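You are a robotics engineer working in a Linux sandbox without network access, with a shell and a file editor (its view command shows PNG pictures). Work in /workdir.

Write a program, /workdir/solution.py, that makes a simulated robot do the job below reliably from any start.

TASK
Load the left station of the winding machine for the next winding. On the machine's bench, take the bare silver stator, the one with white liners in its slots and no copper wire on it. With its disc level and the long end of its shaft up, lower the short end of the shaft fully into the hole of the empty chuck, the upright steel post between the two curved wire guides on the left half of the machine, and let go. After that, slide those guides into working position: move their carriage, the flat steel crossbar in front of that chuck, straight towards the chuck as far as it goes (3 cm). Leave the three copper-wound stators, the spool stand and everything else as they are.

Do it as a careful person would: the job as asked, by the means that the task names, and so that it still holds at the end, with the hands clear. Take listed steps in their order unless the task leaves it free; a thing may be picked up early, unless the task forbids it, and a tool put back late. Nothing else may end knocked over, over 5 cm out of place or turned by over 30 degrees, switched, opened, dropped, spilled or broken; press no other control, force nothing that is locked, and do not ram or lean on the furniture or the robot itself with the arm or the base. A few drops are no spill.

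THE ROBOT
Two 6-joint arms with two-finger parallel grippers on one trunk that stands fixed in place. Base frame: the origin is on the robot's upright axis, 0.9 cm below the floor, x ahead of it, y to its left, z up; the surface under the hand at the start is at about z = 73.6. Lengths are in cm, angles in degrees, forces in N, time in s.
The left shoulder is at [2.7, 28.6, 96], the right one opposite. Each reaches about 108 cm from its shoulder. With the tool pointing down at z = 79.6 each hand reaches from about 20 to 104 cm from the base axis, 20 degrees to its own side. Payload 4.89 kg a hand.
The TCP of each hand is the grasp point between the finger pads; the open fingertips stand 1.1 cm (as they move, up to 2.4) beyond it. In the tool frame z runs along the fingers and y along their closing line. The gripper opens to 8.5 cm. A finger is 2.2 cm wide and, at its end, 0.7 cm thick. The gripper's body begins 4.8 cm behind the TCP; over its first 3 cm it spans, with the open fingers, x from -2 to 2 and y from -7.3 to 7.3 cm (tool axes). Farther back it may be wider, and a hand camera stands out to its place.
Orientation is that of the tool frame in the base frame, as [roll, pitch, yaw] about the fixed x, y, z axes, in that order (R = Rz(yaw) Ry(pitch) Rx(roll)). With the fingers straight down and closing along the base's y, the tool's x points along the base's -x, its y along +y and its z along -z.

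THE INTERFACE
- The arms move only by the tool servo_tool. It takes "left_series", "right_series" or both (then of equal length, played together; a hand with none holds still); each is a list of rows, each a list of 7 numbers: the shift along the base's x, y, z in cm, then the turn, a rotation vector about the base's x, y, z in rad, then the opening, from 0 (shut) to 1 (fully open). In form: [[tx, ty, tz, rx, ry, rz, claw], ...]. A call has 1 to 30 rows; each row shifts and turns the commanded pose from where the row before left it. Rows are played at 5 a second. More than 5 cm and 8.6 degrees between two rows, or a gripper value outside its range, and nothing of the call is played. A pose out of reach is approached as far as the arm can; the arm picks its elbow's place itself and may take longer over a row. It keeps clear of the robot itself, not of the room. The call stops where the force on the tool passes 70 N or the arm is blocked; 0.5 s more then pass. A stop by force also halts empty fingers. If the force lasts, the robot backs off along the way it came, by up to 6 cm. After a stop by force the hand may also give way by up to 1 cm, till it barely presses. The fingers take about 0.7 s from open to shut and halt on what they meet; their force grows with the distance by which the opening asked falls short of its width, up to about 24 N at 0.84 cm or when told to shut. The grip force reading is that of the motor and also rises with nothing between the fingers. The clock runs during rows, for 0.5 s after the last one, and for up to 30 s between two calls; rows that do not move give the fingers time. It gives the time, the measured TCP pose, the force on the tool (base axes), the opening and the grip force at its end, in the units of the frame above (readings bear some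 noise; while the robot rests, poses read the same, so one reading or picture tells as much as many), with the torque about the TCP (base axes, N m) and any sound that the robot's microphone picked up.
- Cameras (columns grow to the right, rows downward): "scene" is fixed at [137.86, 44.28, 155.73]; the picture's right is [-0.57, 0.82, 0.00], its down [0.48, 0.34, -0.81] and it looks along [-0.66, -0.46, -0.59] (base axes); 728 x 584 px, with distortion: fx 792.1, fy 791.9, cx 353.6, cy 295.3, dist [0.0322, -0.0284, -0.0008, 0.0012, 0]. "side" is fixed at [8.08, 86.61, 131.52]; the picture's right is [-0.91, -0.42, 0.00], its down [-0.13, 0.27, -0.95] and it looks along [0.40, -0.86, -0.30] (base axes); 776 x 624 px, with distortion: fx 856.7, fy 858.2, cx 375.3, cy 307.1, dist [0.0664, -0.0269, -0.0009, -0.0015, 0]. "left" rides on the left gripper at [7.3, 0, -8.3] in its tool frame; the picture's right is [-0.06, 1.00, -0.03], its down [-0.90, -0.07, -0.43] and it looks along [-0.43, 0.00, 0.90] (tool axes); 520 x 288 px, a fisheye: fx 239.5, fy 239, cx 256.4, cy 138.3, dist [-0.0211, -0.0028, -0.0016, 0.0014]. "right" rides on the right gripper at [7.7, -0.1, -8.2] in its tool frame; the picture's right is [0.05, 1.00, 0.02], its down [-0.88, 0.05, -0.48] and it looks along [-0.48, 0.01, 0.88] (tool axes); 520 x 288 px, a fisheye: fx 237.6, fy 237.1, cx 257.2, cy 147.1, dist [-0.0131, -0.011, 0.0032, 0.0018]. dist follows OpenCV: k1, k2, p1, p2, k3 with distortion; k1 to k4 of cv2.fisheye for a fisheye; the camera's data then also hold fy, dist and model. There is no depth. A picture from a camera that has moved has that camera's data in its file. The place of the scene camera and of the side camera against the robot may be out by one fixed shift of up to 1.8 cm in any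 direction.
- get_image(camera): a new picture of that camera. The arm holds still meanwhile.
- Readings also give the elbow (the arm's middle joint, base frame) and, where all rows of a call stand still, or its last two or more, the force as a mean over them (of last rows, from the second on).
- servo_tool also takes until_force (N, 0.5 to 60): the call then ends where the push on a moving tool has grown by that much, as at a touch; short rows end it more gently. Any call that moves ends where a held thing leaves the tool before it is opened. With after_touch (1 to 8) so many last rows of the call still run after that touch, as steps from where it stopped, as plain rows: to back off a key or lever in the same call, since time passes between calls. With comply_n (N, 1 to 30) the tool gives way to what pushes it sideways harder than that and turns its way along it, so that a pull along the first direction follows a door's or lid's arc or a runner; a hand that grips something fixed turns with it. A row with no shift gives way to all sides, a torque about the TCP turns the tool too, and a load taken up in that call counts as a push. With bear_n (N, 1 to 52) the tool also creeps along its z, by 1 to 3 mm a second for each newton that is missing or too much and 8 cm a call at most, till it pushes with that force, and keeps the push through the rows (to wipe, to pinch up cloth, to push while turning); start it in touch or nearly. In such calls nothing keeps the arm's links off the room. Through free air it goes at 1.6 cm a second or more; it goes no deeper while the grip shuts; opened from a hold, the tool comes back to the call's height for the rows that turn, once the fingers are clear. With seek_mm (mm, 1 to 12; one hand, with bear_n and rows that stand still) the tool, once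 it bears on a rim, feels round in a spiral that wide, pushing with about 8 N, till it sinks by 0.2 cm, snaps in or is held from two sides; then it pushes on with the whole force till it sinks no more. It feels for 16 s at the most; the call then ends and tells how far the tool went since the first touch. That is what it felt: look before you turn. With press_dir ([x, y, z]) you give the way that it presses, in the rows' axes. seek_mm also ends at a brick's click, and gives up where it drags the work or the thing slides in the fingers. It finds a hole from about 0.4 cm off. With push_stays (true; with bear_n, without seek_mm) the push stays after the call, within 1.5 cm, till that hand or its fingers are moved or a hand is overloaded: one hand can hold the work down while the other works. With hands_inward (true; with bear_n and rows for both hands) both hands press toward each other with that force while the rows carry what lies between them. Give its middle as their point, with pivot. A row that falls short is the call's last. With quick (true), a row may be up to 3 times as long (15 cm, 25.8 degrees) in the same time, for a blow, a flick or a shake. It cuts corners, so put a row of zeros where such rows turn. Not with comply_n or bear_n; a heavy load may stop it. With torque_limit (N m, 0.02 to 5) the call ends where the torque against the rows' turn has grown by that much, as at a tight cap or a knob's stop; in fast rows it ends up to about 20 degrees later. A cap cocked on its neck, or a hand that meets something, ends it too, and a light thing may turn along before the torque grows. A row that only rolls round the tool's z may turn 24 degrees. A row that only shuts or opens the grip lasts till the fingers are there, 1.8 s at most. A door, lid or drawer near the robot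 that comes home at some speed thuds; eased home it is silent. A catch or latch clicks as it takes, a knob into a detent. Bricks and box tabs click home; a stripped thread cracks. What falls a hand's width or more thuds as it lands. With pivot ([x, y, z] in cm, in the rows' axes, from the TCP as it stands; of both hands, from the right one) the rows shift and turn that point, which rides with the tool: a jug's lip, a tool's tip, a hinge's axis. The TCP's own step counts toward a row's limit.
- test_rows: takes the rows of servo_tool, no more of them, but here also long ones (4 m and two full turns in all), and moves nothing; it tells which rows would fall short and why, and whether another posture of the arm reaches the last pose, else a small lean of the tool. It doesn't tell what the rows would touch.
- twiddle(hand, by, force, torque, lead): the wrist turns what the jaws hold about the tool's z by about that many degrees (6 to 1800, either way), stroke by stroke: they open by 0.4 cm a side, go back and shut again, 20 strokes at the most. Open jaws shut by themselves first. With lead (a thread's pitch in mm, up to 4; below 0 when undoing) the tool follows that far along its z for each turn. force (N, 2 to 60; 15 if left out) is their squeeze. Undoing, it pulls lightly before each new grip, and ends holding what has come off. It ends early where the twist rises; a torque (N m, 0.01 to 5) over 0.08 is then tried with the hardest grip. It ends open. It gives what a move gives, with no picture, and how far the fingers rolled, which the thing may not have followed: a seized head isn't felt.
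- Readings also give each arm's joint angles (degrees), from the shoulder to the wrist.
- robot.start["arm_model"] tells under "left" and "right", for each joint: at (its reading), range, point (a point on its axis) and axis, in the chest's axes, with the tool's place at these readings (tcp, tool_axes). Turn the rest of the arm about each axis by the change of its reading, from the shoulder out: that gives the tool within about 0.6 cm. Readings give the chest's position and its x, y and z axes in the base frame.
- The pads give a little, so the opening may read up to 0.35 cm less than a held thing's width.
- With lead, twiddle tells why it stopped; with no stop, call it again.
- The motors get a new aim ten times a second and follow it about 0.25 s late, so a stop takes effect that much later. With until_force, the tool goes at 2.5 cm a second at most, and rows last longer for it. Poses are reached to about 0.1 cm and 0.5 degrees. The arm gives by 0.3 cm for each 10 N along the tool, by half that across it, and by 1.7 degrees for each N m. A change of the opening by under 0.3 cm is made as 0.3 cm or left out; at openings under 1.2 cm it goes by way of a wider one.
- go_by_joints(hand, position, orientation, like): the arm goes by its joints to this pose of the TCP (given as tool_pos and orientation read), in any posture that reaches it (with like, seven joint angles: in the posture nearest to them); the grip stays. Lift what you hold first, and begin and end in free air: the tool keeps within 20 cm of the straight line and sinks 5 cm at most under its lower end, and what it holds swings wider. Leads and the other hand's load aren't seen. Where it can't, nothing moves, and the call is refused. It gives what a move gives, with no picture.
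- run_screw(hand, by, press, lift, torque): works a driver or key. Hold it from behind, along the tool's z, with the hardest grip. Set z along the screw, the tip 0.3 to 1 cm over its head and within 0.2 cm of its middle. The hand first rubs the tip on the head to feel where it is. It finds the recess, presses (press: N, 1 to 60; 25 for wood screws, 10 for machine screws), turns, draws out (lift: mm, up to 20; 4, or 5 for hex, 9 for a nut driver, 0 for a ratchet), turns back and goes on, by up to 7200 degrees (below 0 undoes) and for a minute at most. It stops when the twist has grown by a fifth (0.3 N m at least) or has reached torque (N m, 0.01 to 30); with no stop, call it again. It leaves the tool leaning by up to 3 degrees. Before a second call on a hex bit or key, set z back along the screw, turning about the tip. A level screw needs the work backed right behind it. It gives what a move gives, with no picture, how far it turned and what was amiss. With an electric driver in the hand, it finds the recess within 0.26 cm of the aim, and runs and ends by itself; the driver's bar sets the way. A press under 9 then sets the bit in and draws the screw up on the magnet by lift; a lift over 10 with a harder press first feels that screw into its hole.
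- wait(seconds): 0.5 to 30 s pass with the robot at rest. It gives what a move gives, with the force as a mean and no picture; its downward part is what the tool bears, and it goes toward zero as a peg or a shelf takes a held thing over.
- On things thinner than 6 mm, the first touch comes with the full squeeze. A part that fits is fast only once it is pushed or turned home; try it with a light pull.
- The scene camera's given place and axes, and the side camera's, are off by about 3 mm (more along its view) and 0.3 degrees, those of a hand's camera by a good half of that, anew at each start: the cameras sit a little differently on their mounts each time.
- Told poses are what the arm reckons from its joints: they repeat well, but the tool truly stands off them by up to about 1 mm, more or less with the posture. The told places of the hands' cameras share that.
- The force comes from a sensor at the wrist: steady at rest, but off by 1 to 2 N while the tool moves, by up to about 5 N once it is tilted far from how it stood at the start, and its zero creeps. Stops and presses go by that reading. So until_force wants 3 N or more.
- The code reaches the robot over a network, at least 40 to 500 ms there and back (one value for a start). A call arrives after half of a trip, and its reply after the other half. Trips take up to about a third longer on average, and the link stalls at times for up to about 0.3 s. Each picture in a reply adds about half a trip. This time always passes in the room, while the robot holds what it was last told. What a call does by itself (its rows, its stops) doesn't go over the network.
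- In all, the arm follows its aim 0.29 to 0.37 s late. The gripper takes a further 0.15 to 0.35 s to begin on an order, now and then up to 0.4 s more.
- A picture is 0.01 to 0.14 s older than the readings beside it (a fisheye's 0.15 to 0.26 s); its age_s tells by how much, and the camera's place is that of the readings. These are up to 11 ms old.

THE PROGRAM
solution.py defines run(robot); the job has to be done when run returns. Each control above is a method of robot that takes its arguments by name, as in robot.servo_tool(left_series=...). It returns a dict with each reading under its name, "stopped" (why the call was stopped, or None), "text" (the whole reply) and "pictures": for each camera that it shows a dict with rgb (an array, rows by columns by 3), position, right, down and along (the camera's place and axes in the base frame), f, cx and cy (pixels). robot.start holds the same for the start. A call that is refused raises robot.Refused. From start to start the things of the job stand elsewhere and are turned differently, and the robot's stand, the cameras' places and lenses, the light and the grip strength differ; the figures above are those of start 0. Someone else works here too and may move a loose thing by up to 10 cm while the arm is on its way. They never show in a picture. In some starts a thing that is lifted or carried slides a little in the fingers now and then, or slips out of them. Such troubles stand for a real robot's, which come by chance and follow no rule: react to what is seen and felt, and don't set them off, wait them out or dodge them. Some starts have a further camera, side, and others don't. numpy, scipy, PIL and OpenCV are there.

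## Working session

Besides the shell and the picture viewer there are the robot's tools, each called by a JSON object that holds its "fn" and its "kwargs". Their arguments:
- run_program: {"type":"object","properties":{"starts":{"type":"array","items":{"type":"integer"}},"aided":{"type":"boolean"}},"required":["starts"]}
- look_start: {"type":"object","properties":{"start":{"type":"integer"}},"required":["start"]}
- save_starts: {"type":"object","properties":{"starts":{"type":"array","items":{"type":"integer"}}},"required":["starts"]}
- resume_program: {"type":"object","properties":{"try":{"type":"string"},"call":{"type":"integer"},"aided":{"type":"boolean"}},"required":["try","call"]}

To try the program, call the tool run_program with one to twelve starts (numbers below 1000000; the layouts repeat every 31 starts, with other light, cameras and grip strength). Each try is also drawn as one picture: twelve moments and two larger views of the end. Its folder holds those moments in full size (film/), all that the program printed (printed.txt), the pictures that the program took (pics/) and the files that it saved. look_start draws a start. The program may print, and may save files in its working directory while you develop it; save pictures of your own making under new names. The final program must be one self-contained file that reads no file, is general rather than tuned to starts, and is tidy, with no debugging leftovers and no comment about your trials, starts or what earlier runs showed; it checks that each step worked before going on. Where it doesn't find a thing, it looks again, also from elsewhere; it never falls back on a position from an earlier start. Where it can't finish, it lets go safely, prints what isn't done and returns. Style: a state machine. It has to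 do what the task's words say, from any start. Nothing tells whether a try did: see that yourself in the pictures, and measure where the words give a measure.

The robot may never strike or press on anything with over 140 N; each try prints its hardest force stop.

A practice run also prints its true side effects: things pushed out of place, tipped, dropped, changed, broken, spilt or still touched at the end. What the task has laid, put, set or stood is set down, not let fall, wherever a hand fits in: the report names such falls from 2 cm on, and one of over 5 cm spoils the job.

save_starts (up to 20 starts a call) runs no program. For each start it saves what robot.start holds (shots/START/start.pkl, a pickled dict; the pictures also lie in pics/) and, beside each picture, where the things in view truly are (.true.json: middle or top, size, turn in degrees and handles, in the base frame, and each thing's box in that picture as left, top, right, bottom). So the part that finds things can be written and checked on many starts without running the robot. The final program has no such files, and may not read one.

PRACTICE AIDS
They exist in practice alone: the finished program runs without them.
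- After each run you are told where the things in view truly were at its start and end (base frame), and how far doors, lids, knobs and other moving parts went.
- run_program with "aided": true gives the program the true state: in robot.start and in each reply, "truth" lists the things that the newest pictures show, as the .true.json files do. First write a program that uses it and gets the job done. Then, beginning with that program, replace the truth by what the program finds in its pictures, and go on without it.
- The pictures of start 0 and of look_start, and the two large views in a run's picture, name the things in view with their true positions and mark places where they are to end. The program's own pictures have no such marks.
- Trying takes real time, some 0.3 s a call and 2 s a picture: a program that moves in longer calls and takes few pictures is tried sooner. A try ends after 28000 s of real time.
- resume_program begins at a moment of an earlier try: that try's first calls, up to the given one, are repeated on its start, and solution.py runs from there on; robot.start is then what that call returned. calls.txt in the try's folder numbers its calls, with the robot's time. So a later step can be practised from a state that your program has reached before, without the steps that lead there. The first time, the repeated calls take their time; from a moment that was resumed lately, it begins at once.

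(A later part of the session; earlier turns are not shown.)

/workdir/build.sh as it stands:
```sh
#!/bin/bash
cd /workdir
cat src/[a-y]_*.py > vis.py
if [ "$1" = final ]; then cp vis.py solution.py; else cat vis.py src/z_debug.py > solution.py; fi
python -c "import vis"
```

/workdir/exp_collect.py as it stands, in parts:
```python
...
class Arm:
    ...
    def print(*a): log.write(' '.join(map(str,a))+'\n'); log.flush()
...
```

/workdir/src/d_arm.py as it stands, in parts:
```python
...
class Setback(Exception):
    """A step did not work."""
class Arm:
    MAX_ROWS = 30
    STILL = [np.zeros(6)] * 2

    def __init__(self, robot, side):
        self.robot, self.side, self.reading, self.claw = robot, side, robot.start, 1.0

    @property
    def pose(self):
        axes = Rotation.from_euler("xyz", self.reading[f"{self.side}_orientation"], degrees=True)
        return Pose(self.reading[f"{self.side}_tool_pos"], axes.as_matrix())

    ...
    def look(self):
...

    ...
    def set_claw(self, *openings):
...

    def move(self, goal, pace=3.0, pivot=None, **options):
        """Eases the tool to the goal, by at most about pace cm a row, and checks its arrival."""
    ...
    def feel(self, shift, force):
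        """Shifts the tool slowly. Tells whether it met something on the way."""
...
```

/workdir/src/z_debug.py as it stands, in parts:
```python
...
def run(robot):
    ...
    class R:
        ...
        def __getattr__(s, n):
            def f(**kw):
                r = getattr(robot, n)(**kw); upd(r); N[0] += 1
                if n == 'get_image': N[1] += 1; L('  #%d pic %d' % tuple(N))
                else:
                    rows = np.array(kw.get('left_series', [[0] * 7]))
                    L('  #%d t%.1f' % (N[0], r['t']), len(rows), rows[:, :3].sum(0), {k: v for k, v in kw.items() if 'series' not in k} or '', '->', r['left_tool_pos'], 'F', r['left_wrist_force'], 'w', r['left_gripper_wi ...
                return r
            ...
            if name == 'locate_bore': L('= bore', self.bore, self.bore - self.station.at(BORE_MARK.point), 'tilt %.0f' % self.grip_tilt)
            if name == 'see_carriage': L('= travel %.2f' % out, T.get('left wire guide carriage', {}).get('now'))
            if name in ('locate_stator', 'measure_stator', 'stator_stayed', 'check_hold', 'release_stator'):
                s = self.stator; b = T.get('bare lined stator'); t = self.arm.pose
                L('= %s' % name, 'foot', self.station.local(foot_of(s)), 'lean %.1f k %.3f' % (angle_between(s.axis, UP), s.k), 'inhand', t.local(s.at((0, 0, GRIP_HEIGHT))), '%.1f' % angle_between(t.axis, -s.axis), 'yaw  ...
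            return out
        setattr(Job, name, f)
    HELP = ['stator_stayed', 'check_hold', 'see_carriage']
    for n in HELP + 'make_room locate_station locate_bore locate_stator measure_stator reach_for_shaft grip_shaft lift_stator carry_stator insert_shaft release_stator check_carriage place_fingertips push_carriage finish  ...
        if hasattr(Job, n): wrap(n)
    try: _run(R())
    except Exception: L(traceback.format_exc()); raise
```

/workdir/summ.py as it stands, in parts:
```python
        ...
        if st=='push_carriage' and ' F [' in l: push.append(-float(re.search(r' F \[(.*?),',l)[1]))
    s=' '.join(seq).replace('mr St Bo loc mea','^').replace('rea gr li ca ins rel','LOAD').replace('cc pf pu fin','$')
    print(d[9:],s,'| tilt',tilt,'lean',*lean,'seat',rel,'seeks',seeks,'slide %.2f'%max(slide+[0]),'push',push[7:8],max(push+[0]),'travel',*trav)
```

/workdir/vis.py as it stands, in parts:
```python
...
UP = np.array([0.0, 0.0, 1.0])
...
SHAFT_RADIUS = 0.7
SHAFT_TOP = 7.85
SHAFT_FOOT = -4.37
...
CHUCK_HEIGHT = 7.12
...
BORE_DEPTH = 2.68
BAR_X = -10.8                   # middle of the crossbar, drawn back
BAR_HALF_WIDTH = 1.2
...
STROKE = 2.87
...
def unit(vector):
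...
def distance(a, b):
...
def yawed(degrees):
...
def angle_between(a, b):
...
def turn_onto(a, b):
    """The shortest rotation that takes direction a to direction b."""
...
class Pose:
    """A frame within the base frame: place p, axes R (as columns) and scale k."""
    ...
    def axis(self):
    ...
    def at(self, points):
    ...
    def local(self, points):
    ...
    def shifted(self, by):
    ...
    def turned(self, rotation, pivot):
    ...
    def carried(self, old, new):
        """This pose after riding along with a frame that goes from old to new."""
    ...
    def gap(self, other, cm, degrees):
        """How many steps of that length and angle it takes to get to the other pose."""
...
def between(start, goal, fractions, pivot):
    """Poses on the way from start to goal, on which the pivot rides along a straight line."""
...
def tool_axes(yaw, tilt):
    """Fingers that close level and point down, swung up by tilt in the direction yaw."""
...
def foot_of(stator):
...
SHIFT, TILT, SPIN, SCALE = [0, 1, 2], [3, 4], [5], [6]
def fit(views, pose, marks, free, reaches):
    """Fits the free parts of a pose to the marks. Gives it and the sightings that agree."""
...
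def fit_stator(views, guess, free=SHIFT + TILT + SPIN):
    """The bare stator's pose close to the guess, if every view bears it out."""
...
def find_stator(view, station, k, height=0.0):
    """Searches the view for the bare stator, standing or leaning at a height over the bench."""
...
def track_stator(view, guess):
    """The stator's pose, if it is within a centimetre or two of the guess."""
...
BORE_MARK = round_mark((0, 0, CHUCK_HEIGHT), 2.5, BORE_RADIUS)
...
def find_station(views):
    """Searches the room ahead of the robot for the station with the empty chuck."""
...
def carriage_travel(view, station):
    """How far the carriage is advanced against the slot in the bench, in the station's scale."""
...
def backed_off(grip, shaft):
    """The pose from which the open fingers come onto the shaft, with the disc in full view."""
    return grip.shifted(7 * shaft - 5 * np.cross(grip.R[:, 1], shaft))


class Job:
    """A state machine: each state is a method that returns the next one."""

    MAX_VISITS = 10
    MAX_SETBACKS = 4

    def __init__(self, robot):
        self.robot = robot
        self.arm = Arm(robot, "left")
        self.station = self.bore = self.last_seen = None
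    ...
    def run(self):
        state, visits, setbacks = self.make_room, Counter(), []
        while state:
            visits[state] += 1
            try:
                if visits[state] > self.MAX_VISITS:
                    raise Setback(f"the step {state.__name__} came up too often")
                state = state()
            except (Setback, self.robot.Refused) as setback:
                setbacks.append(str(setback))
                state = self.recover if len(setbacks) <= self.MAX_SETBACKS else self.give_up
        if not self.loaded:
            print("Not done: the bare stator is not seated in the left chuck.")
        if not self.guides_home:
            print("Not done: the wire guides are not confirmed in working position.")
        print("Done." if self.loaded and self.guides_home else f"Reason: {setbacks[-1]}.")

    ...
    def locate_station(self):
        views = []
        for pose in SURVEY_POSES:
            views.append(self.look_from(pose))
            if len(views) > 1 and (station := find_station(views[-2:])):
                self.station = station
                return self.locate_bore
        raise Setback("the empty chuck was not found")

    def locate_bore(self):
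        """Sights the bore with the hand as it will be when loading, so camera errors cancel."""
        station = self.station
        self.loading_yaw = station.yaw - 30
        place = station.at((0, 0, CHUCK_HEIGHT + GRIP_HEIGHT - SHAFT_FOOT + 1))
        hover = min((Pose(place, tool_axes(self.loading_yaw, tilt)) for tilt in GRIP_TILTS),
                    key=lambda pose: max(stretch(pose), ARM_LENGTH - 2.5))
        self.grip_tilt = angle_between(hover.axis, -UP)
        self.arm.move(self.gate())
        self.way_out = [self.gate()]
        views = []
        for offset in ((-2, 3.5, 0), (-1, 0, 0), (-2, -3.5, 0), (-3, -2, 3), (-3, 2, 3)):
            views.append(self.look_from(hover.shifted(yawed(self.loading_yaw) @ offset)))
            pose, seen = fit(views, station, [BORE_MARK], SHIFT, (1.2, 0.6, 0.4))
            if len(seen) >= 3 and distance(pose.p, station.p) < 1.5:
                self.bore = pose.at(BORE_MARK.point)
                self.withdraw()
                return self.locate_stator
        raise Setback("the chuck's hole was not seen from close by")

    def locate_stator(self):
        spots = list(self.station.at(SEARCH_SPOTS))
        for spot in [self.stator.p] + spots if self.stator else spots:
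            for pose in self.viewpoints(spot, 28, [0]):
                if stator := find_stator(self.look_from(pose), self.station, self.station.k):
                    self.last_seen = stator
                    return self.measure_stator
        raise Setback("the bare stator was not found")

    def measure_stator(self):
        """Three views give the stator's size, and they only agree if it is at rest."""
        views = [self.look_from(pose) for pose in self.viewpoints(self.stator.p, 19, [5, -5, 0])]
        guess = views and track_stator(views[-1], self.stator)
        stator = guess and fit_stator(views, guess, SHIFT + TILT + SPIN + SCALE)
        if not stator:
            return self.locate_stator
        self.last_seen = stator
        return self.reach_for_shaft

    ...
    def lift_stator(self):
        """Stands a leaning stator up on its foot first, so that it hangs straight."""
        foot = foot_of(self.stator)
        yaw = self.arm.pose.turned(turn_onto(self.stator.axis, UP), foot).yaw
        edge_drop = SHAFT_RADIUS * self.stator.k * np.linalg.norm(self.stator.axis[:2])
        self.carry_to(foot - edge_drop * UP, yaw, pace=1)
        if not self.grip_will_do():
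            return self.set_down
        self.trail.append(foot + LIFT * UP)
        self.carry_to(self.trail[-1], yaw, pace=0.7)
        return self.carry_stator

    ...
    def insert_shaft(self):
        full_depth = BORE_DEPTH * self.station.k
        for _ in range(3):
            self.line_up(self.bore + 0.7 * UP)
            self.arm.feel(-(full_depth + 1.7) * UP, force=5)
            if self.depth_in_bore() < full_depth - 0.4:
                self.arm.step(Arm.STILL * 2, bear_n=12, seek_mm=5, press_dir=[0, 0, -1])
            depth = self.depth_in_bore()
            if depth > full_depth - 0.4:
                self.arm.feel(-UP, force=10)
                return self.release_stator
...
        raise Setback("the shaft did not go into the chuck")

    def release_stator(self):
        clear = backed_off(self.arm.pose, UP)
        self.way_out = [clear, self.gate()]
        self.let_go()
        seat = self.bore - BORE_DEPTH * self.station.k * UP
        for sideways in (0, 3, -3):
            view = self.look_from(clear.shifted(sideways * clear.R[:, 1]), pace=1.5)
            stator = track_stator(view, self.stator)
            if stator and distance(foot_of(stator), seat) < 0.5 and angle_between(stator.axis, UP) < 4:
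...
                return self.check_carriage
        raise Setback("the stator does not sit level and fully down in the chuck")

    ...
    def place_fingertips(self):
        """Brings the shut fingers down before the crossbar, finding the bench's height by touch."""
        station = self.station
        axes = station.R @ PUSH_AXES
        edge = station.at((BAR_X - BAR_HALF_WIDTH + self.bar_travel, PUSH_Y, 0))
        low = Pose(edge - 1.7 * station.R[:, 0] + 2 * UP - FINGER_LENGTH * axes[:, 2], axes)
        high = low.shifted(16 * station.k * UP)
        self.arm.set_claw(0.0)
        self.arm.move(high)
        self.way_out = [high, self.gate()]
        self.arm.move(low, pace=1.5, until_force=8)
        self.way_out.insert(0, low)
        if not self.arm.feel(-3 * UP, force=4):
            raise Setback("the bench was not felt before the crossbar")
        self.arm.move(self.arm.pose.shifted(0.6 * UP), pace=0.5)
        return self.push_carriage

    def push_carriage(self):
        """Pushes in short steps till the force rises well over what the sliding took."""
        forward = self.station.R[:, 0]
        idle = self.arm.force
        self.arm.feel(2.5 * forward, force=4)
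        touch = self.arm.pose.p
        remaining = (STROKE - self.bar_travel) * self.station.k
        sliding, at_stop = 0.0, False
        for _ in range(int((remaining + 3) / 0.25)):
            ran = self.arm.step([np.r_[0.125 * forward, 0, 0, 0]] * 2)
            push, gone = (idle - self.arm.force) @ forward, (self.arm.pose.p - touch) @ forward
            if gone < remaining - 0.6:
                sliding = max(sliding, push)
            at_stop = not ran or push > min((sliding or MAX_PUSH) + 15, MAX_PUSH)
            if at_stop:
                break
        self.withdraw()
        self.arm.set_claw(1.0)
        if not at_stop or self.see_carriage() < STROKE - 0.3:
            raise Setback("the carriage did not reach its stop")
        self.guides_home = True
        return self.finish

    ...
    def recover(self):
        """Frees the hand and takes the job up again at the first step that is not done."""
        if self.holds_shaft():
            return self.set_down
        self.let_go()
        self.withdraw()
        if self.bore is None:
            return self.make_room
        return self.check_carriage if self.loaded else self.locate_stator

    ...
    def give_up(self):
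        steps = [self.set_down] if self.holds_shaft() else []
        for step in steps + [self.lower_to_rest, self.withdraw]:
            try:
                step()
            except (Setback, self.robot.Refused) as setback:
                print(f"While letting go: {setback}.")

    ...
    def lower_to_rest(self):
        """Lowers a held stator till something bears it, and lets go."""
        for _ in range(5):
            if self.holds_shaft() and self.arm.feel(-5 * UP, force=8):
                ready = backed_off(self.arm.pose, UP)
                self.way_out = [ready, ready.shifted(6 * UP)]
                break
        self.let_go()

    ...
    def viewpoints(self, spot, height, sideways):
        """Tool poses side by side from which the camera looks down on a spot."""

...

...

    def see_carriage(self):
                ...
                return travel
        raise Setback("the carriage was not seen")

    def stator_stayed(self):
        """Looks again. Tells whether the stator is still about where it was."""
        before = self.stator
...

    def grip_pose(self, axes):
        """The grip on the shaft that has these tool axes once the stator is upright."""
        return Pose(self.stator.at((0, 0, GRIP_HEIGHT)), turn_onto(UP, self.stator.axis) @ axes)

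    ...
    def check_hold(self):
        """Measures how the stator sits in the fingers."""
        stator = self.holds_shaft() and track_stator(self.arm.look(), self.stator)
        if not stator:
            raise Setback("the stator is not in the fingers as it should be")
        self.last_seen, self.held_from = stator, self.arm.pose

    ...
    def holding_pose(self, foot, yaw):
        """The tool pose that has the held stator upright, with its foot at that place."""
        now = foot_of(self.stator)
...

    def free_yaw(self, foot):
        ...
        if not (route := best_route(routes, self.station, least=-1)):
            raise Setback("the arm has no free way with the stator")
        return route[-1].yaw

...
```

```bash
cd /workdir && cat > src/c_reach.py <<'E'
# ---------------------------------------------------------------- reach and clearance

LEFT_SHOULDER = np.array([6.0, 42.0, 96.0])     # on the first axis; the right arm is its mirror
ARM_LENGTH, WRIST_OFFSET, WRIST_LINK, HAND_LENGTH = 81.7, 13.4, 10.0, 24.2

# Balls (x, y, z, radius) round the finger links, the camera and the body, in the tool frame.
HAND_BALLS = np.array([(0, 5.4, -5.5, 2.2), (0, -5.4, -5.5, 2.2), (8, 0, -9.5, 2.2),
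                       (0, 0, -10, 5), (0, 0, -16, 4.5), (0, 0, -22, 4.5), (0, 0, -26, 5)])

# Boxes (two corners) to keep out of: the robot's in the base frame, the rest in the station's.
ROBOT_BOXES = np.array([
    [(-50, -60, 0), (18, 60, 80)],          # beam
    [(-50, -60, 0), (13, 60, 200)],         # mast and shoulders
    [(-50, -90, 88), (25, -29, 200)],       # the other arm at rest
])
MACHINE_BOXES = np.array([
    [(-60, -100, -50), (40, 20, 0)],        # bench
    [(-31, -50, 0), (40, 20, 4.3)],         # buttons, tools and carriage
    [(-29, -16, 0), (-12.7, 0.3, 9.6)],     # spool stand
    [(-27, -11.5, 0), (-14.8, -5, 19.8)],   # the stator on it
    [(-22, -5, 0), (-20, 1.2, 14.3)],       # its shaft
    [(-27, -42, 0), (-11, -16, 14.7)],      # things before the right station
    [(-11, -50, 0), (40, -14, 21)],         # right station
    [(-6, -12, 0), (40, 12, 11.7)],         # wire guides
    [(9, -50, 0), (40, 20, 80)],            # winding head
])
TOOL_ZONE = np.array([[(-34.5, -27, 0), (-27, -18.5, 13)]])     # a tool may stand somewhere in it


def clearance(boxes, points):
    """Each point's distance from the nearest box, below zero inside one."""
    outside = np.maximum(boxes[:, 0] - points[:, None], points[:, None] - boxes[:, 1])
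    return (np.linalg.norm(np.maximum(outside, 0), axis=2)
            + np.minimum(outside.max(axis=2), 0)).min(axis=1)


def yaws_round(yaw):
    return yaw + np.array(sorted(range(-180, 180, 10), key=abs))


class Planner:
    """Judges tool poses of one arm (sign: 1 for the left, -1 for the right) at the station."""

    def __init__(self, sign, station):
        self.sign, self.station = sign, station
        self.mirror = np.array([1, sign, 1])
        self.shoulder = LEFT_SHOULDER * self.mirror

    def bearing(self, point):
        x, y, _ = point - self.shoulder
        return np.degrees(np.arctan2(y, x))

    def posture(self, tool):
        """The axes of the arm's plane, the wrist link's direction and the wrist's two housings."""
        wrist = tool.at((0, 0, -HAND_LENGTH))
        aside = np.arcsin(min(1, WRIST_OFFSET / distance(wrist[:2], self.shoulder[:2])))
        ahead, left, _ = yawed(self.bearing(wrist) + self.sign * np.degrees(aside)).T
        link = unit(np.cross(tool.axis, left))
        housing = wrist - WRIST_LINK * link
        return ahead, left, link, housing, housing + self.sign * WRIST_OFFSET * left

    def stretch(self, tool):
        return distance(self.posture(tool)[-1], self.shoulder)

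    def room(self, tool):
        """About how far the arm is from a collision or a joint's limit."""
        ahead, left, link, housing, forearm_end = self.posture(tool)
        centres = np.vstack([tool.at(HAND_BALLS[:, :3]), housing - 2 * link,
                             (housing + forearm_end) / 2, forearm_end])
        radii = np.r_[HAND_BALLS[:, 3], 5.5, 5, 6]
        to_machine, to_tools = (
            min(self.station.k * clearance(boxes, self.station.local(centres)) - radii)
            for boxes in (MACHINE_BOXES, TOOL_ZONE))
        stretch = distance(forearm_end, self.shoulder)
        return min(*(clearance(ROBOT_BOXES, centres * self.mirror) - radii),
                   to_machine, max(to_tools, 1 + to_tools / 5),
                   3 * (ARM_LENGTH - stretch), stretch - 20,
                   (68 - abs(angle_between(tool.axis, left) - 90)) / 3,
                   (95 - angle_between(link, ahead)) / 3,
                   (165 - angle_between(link, -tool.R[:, 0])) / 3)

    def best(self, routes, least=0.0, ample=3.5):
        """The first route (a list of tool poses) with ample room, else the roomiest, else []."""
        best = []
        for route in routes:
            room = min(map(self.room, route[1:]))
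            for start, goal in zip(route, route[1:]):
                if room > least:
                    fractions = np.linspace(0, 1, int(start.gap(goal, 4, 10)) + 2)[1:]
                    room = min(room, *map(self.room, between(start, goal, fractions, start.p)))
            if room >= ample:
                return route
            if room > least:
                best, least = route, room + 0.1
        return best


E
python - <<'E'
s=open('src/d_arm.py').read()
s=s.replace('''robot.start, 1.0
''','''robot.start, 1.0
        self.sign = 1 if side == "left" else -1
''')
s=s.rstrip('\n')+'''

    def travel(self, x, y, yaw):
        """Goes by way of the free air overhead; y and yaw count toward the arm's own side."""
        self.move(Pose(np.r_[self.pose.p[:2], self.TRAVEL_HEIGHT], self.pose.R))
        self.move(Pose((x, self.sign * y, self.TRAVEL_HEIGHT), tool_axes(self.sign * yaw, 0)), pace=4)


'''
s=s.replace('''    MAX_ROWS = 30
''','''    MAX_ROWS = 30
    TRAVEL_HEIGHT = 119
''')
open('src/d_arm.py','w').write(s)
E
cat > src/e_job.py <<'E'
# ---------------------------------------------------------------- the job

SURVEY_POSES = [Pose(place, tool_axes(yaw, 10)) for place, yaw in (
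    ((64, 22, 116), -25), ((68, 4, 116), -5), ((71, 15, 115), -20), ((71, -6, 115), -5),
    ((66, 10, 120), -10), ((62, 28, 116), -15))]

GRIP_HEIGHT = SHAFT_TOP - 2.5
GRIP_TILTS = range(35, 61, 5)   # fingers against the shaft; a flatter hand reaches farther
LIFT = 2.5
FINGER_LENGTH = 2.4             # of the shut fingers, beyond the TCP
MAX_PUSH = 62.0                 # N

# In the station frame.
GATE = (-20, 10, 30)            # free air between the station and the front of the bench
SEARCH_SPOTS = [(-46, -8, 4), (-46, -32, 4), (-46, 10, 4), (-54, -20, 4), (-44, -48, 4),
                (-34, 4, 4), (-20, 10, 4)]
FREE_SPOT = (-43, -4, LIFT)     # over the bench, in front of all that lies on it
AISLE = np.array([(-33, 9, 5.5), (-22, 9, 6.5), (-15, 9, 11.5), (-5, 2, 11.5),
                  (0, 0, CHUCK_HEIGHT + 2)])    # the shaft foot's way, left of the spool stand
BAR_VIEWPOINTS = [((-12, 5, 25), -25), ((-14, 2, 27), -10), ((-13, 8, 22), -40)]
PUSH_Y = 3.4                    # on the crossbar, between its middle screws and its left arm
PUSH_AXES = turn_onto(-UP, unit(np.array([0.21, -0.36, -1]))) @ tool_axes(-90, 0)


def backed_off(grip, shaft):
    """The pose from which the open fingers come onto the shaft, with the disc in full view."""
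    return grip.shifted(7 * shaft - 5 * np.cross(grip.R[:, 1], shaft))


def carrying_way(foot, to_chuck):
    """The way of the shaft's foot to the chuck or else to the free spot, in the station frame."""
    x, y, z = foot
    if x > AISLE[0, 0] - 1 and y > -8:
        way = [(x, y, max(z, np.interp(x, AISLE[:, 0], AISLE[:, 2])))]
        if to_chuck:
            return way + [point for point in AISLE if point[0] > x]
        return way + [point for point in AISLE[::-1] if point[0] < x] + [FREE_SPOT]
    way = [(min(x, FREE_SPOT[0]), y, LIFT), FREE_SPOT]
    if to_chuck:
        return (way if y < FREE_SPOT[1] else []) + list(AISLE)
    return way


class Job:
    """A state machine: each state is a method that returns the next one."""

    MAX_VISITS = 14
    MAX_SETBACKS = 5

    def __init__(self, robot):
        self.robot = robot
        self.arm, self.idle_arm = Arm(robot, "left"), Arm(robot, "right")
        self.station = self.bore = self.last_seen = None
        self.grip_tilt = self.loading_yaw = self.bar_travel = None
        self.held_from = None   # the tool's pose when the held stator was last seen
        self.way_out = []       # tool poses that lead the empty hand back into free air
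        self.loaded = self.guides_home = False

    @property
    def stator(self):
        if self.held_from:
            return self.last_seen.carried(self.held_from, self.arm.pose)
        return self.last_seen

    @property
    def planner(self):
        return Planner(self.arm.sign, self.station)

    def run(self):
        state, visits, setbacks = self.make_room, Counter(), []
        while state:
            visits[state] += 1
            try:
                if visits[state] > self.MAX_VISITS:
                    raise Setback(f"the step {state.__name__} came up too often")
                state = state()
            except (Setback, self.robot.Refused) as setback:
                setbacks.append(str(setback))
                state = self.recover if len(setbacks) <= self.MAX_SETBACKS else self.give_up
        if not self.loaded:
            print("Not done: the bare stator is not seated in the left chuck.")
        if not self.guides_home:
            print("Not done: the wire guides are not confirmed in working position.")
        print("Done." if self.loaded and self.guides_home else f"Reason: {setbacks[-1]}.")

    # ---- states: finding things

    def make_room(self):
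        self.idle_arm.travel(30, 68, 45)
        self.arm.travel(55, 25, 0)
        return self.locate_station if self.bore is None else self.locate_stator

    def change_hands(self):
        self.arm, self.idle_arm = self.idle_arm, self.arm
        self.idle_arm.travel(50, 15, 0)
        return self.make_room

    def locate_station(self):
        views = []
        for pose in SURVEY_POSES:
            views.append(self.look_from(pose))
            if len(views) > 1 and (station := find_station(views[-2:])):
                self.station = station
                return self.locate_bore
        raise Setback("the empty chuck was not found")

    def locate_bore(self):
        """Sights the bore with the hand as it will be when loading, so camera errors cancel."""
        station = self.station
        self.loading_yaw = station.yaw - 30
        place = station.at((0, 0, CHUCK_HEIGHT + GRIP_HEIGHT - SHAFT_FOOT + 1))
        hover = min((Pose(place, tool_axes(self.loading_yaw, tilt)) for tilt in GRIP_TILTS),
                    key=lambda pose: max(self.planner.stretch(pose), ARM_LENGTH - 2.5))
        self.grip_tilt = angle_between(hover.axis, -UP)
        self.arm.move(self.gate())
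        self.way_out = [self.gate()]
        views = []
        for offset in ((-2, 3.5, 0), (-1, 0, 0), (-2, -3.5, 0), (-3, -2, 3), (-3, 2, 3)):
            views.append(self.look_from(hover.shifted(yawed(self.loading_yaw) @ offset)))
            pose, seen = fit(views, station, [BORE_MARK], SHIFT, (1.2, 0.6, 0.4))
            if len(seen) >= 3 and distance(pose.p, station.p) < 1.5:
                self.bore = pose.at(BORE_MARK.point)
                self.withdraw()
                return self.locate_stator
        raise Setback("the chuck's hole was not seen from close by")

    def locate_stator(self):
        spots = list(self.station.at(SEARCH_SPOTS))
        for spot in [self.stator.p] + spots if self.stator else spots:
            for pose in self.viewpoints(spot, 28, [0]):
                if stator := find_stator(self.look_from(pose), self.station, self.station.k):
                    self.last_seen = stator
                    return self.measure_stator
        raise Setback("the bare stator was not found")

    def measure_stator(self):
        """Three views give the stator's size, and they only agree if it is at rest."""
        views = [self.look_from(pose) for pose in self.viewpoints(self.stator.p, 19, [5, -5, 0])]
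        if not views:
            return self.change_hands
        guess = track_stator(views[-1], self.stator)
        stator = guess and fit_stator(views, guess, SHIFT + TILT + SPIN + SCALE)
        if not stator:
            return self.locate_stator
        self.last_seen = stator
        return self.reach_for_shaft

    # ---- states: loading the stator

    def reach_for_shaft(self):
        if not (route := self.plan_grip()):
            return self.change_hands
        _, above, ready, _, upright = route
        self.arm.move(above)
        self.way_out = [above]
        self.arm.move(ready, pace=1.5)
        if self.stator_stayed():
            self.way_out = [ready, above]
            self.arm.move(self.grip_pose(upright.R), pace=1, until_force=6)
            if self.stator_stayed():
                self.arm.move(self.grip_pose(upright.R), pace=1, until_force=6)
                return self.grip_shaft
        self.withdraw()
        return self.locate_stator

    def grip_shaft(self):
        self.arm.set_claw(0.5, 0.3, 0.25, 0.2, 0.15, 0.1, 0.0)
        self.held_from = self.arm.pose
        self.check_hold()
        return self.lift_stator

    def lift_stator(self):
        """Stands a leaning stator up on its foot first, so that it hangs straight."""
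        foot = foot_of(self.stator)
        yaw = self.arm.pose.turned(turn_onto(self.stator.axis, UP), foot).yaw
        edge_drop = SHAFT_RADIUS * self.stator.k * np.linalg.norm(self.stator.axis[:2])
        self.carry_to(foot - edge_drop * UP, yaw, pace=1)
        self.carry_to(foot + LIFT * UP, yaw, pace=0.7)
        return self.carry_stator

    def carry_stator(self):
        for foot in self.way(to_chuck=True):
            if not self.grip_will_do():
                return self.set_down
            self.carry_to(foot, self.free_yaw(foot))
        return self.insert_shaft

    def insert_shaft(self):
        full_depth = BORE_DEPTH * self.station.k
        for _ in range(3):
            self.line_up(self.bore + 0.7 * UP)
            self.arm.feel(-(full_depth + 1.7) * UP, force=5)
            if (depth := self.depth_in_bore()) < full_depth - 0.4:
                self.arm.step(Arm.STILL * 2, bear_n=12, seek_mm=5, press_dir=[0, 0, -1])
                depth = self.depth_in_bore()
            if depth > full_depth - 0.4:
                self.arm.feel(-UP, force=10)
                return self.release_stator
            self.carry_to(foot_of(self.stator) + (depth + 1) * UP, self.loading_yaw, pace=0.5)
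        raise Setback("the shaft did not go into the chuck")

    def release_stator(self):
        clear = backed_off(self.arm.pose, UP)
        self.way_out = [clear, self.gate()]
        self.let_go()
        seat = self.bore - BORE_DEPTH * self.station.k * UP
        for sideways in (0, 3, -3):
            view = self.look_from(clear.shifted(sideways * clear.R[:, 1]), pace=1.5)
            stator = track_stator(view, self.stator)
            if stator and distance(foot_of(stator), seat) < 0.5 and angle_between(stator.axis, UP) < 4:
                self.last_seen, self.loaded, self.way_out = stator, True, [self.gate()]
                return self.place_fingertips
        raise Setback("the stator does not sit level and fully down in the chuck")

    # ---- states: sliding the guides

    def place_fingertips(self):
        """Brings the shut fingers down before the crossbar, finding the bench's height by touch."""
        station = self.station
        self.bar_travel = self.see_carriage()
        axes = station.R @ PUSH_AXES
        edge = station.at((BAR_X - BAR_HALF_WIDTH + self.bar_travel, PUSH_Y, 0))
        low = Pose(edge - 1.7 * station.R[:, 0] + 2 * UP - FINGER_LENGTH * axes[:, 2], axes)
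        high = low.shifted(16 * station.k * UP)
        self.arm.set_claw(0.0)
        self.arm.move(high)
        self.way_out = [high, self.gate()]
        self.arm.move(low, pace=1.5, until_force=8)
        self.way_out.insert(0, low)
        if not self.arm.feel(-3 * UP, force=4):
            raise Setback("the bench was not felt before the crossbar")
        self.arm.move(self.arm.pose.shifted(0.6 * UP), pace=0.5)
        return self.push_carriage

    def push_carriage(self):
        """Pushes in short steps till the force rises well over what the sliding took."""
        forward = self.station.R[:, 0]
        idle = self.arm.force
        self.arm.feel(2.5 * forward, force=4)
        touch = self.arm.pose.p
        remaining = (STROKE - self.bar_travel) * self.station.k
        sliding, at_stop = 0.0, False
        for _ in range(int((remaining + 3) / 0.25)):
            ran = self.arm.step([np.r_[0.125 * forward, 0, 0, 0]] * 2)
            push, gone = (idle - self.arm.force) @ forward, (self.arm.pose.p - touch) @ forward
            if gone < remaining - 0.6:
                sliding = max(sliding, push)
            at_stop = not ran or push > min((sliding or MAX_PUSH) + 15, MAX_PUSH)
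            if at_stop:
                break
        self.withdraw()
        self.arm.set_claw(1.0)
        if not at_stop or self.see_carriage() < STROKE - 0.3:
            raise Setback("the carriage did not reach its stop")
        self.guides_home = True
        return self.finish

    def finish(self):
        self.arm.move(self.gate())

    # ---- states: new grips and setbacks

    def set_down(self):
        """Stands the stator on the free spot, from where the left hand can take it afresh."""
        for foot in self.way(to_chuck=False):
            self.move_held(self.holding_pose(foot, self.free_yaw(foot)), pace=2)
        self.lower_to_rest()
        return self.recover

    def recover(self):
        """Frees the hand and takes the job up again at the first step that is not done."""
        if self.holds_shaft():
            return self.set_down
        self.let_go()
        self.withdraw()
        self.arm.set_claw(1.0)
        if self.arm.side == "right":
            return self.change_hands
        if self.bore is None:
            return self.make_room
        return self.place_fingertips if self.loaded else self.locate_stator

    def give_up(self):
        steps = [self.set_down] if self.holds_shaft() else []
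        for step in steps + [self.lower_to_rest, self.withdraw]:
            try:
                step()
            except (Setback, self.robot.Refused) as setback:
                print(f"While letting go: {setback}.")

    # ---- looking

    def look_from(self, pose, pace=3.0):
        self.arm.move(pose, pace)
        return self.arm.look()

    def viewpoints(self, spot, height, sideways):
        """Tool poses side by side from which the camera looks down on a spot."""

        def route(axes):
            poses = [Pose(spot - axes @ (-height / 4, -y, height), axes) for y in sideways]
            return [self.arm.pose] + poses

        return self.planner.best(route(tool_axes(yaw, tilt))
                                 for yaw in yaws_round(self.station.yaw - 10 * self.arm.sign)
                                 for tilt in (-10, 5, 20, 35))[1:]

    def see_carriage(self):
        for place, yaw in BAR_VIEWPOINTS:
            view = self.look_from(Pose(self.station.at(place), tool_axes(self.station.yaw + yaw, 20)))
            if (travel := carriage_travel(view, self.station)) is not None:
                return travel
        raise Setback("the carriage was not seen")

    def stator_stayed(self):
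        """Looks again. Tells whether the stator is still about where it was."""
        before = self.stator
        self.last_seen = track_stator(self.arm.look(), before) or before
        return (self.stator is not before and distance(self.stator.p, before.p) < 1
                and angle_between(self.stator.axis, before.axis) < 5)

    # ---- coming and going

    def gate(self):
        return Pose(self.station.at(GATE), tool_axes(self.station.yaw - 30, 30))

    def withdraw(self):
        while self.way_out:
            self.arm.move(self.way_out.pop(0), pace=2)

    def grip_pose(self, axes):
        """The grip on the shaft that has these tool axes once the stator is upright."""
        return Pose(self.stator.at((0, 0, GRIP_HEIGHT)), turn_onto(UP, self.stator.axis) @ axes)

    def plan_grip(self):
        def route(yaw, tilt):
            grip = self.grip_pose(tool_axes(yaw, tilt))
            ready = backed_off(grip, self.stator.axis)
            upright = grip.turned(turn_onto(self.stator.axis, UP), foot_of(self.stator))
            return [self.arm.pose, ready.shifted(6 * UP), ready, grip, upright]

        yaws = yaws_round(self.planner.bearing(self.stator.p))
        for least in (1.5, 0.0):
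            for tilt in (self.grip_tilt, 35, 48, 20):
                if best := self.planner.best((route(yaw, tilt) for yaw in yaws), least):
                    return best
        return None

    # ---- holding the stator

    def holds_shaft(self):
        return self.held_from and abs(self.arm.width - 2 * SHAFT_RADIUS * self.stator.k) < 0.5

    def check_hold(self):
        """Measures how the stator sits in the fingers."""
        stator = self.holds_shaft() and track_stator(self.arm.look(), self.stator)
        if not stator:
            raise Setback("the stator is not in the fingers as it should be")
        self.last_seen, self.held_from = stator, self.arm.pose

    def grip_will_do(self):
        """Whether the left hand has enough of the shaft, at an angle that reaches the chuck."""
        return (self.arm.side == "left" and self.stator.local(self.arm.pose.p)[2] < SHAFT_TOP - 0.6
                and self.planner.room(self.holding_pose(self.bore + UP, self.loading_yaw)) > 0)

    def holding_pose(self, foot, yaw):
        """The tool pose that has the held stator upright, with its foot at that place."""
        now = foot_of(self.stator)
        upright = self.arm.pose.turned(turn_onto(self.stator.axis, UP), now).shifted(foot - now)
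        return upright.turned(yawed(yaw - upright.yaw), foot)

    def way(self, to_chuck):
        return self.station.at(carrying_way(self.station.local(foot_of(self.stator)), to_chuck))

    def free_yaw(self, foot):
        """A yaw of the hand, near that for loading, with which the stator can be carried there."""
        routes = ([self.arm.pose, self.holding_pose(foot, yaw)]
                  for yaw in yaws_round(self.arm.sign * self.loading_yaw))
        if not (route := self.planner.best(routes, least=-1)):
            raise Setback("the arm has no free way with the stator")
        return route[-1].yaw

    def move_held(self, goal, pace):
        try:
            self.arm.move(goal, pace, pivot=foot_of(self.stator))
        finally:
            self.way_out = [self.arm.pose.shifted(8 * UP - 4 * self.arm.pose.axis)]

    def carry_to(self, foot, yaw, pace=2.0):
        self.move_held(self.holding_pose(foot, yaw), pace)
        self.check_hold()

    def line_up(self, foot):
        for _ in range(4):
            self.carry_to(foot, self.loading_yaw, pace=0.5)
            if distance(foot_of(self.stator), foot) < 0.06 and angle_between(self.stator.axis, UP) < 0.5:
                break

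    def depth_in_bore(self):
        self.check_hold()
        return self.bore[2] - foot_of(self.stator)[2]

    def lower_to_rest(self):
        """Lowers a held stator till something bears it, and lets go."""
        for _ in range(5):
            if self.holds_shaft() and self.arm.feel(-5 * UP, force=8):
                ready = backed_off(self.arm.pose, UP)
                self.way_out = [ready, ready.shifted(6 * UP)]
                break
        self.let_go()

    def let_go(self):
        if self.held_from:
            self.last_seen, self.held_from = self.stator, None
            self.arm.set_claw(0.2, 0.3, 0.6, 1.0)


def run(robot):
    Job(robot).run()
E
sed -i "s/ turn_over'/ turn_over change_hands'/" src/z_debug.py
python - <<'E'
s=open('/workdir/src/z_debug.py').read()
s=s.replace("rows = np.array(kw.get('left_series', [[0] * 7]))","h = 'right' if 'right_series' in kw else 'left'; rows = np.array(kw.get(h + '_series', [[0] * 7]))").replace("r['left_","r[h + '_")
open('/workdir/src/z_debug.py','w').write(s)
E
sed -i "s/'cc pf pu fin'/'pf pu fin'/" summ.py; ./build.sh
```

```text
(no output)
```

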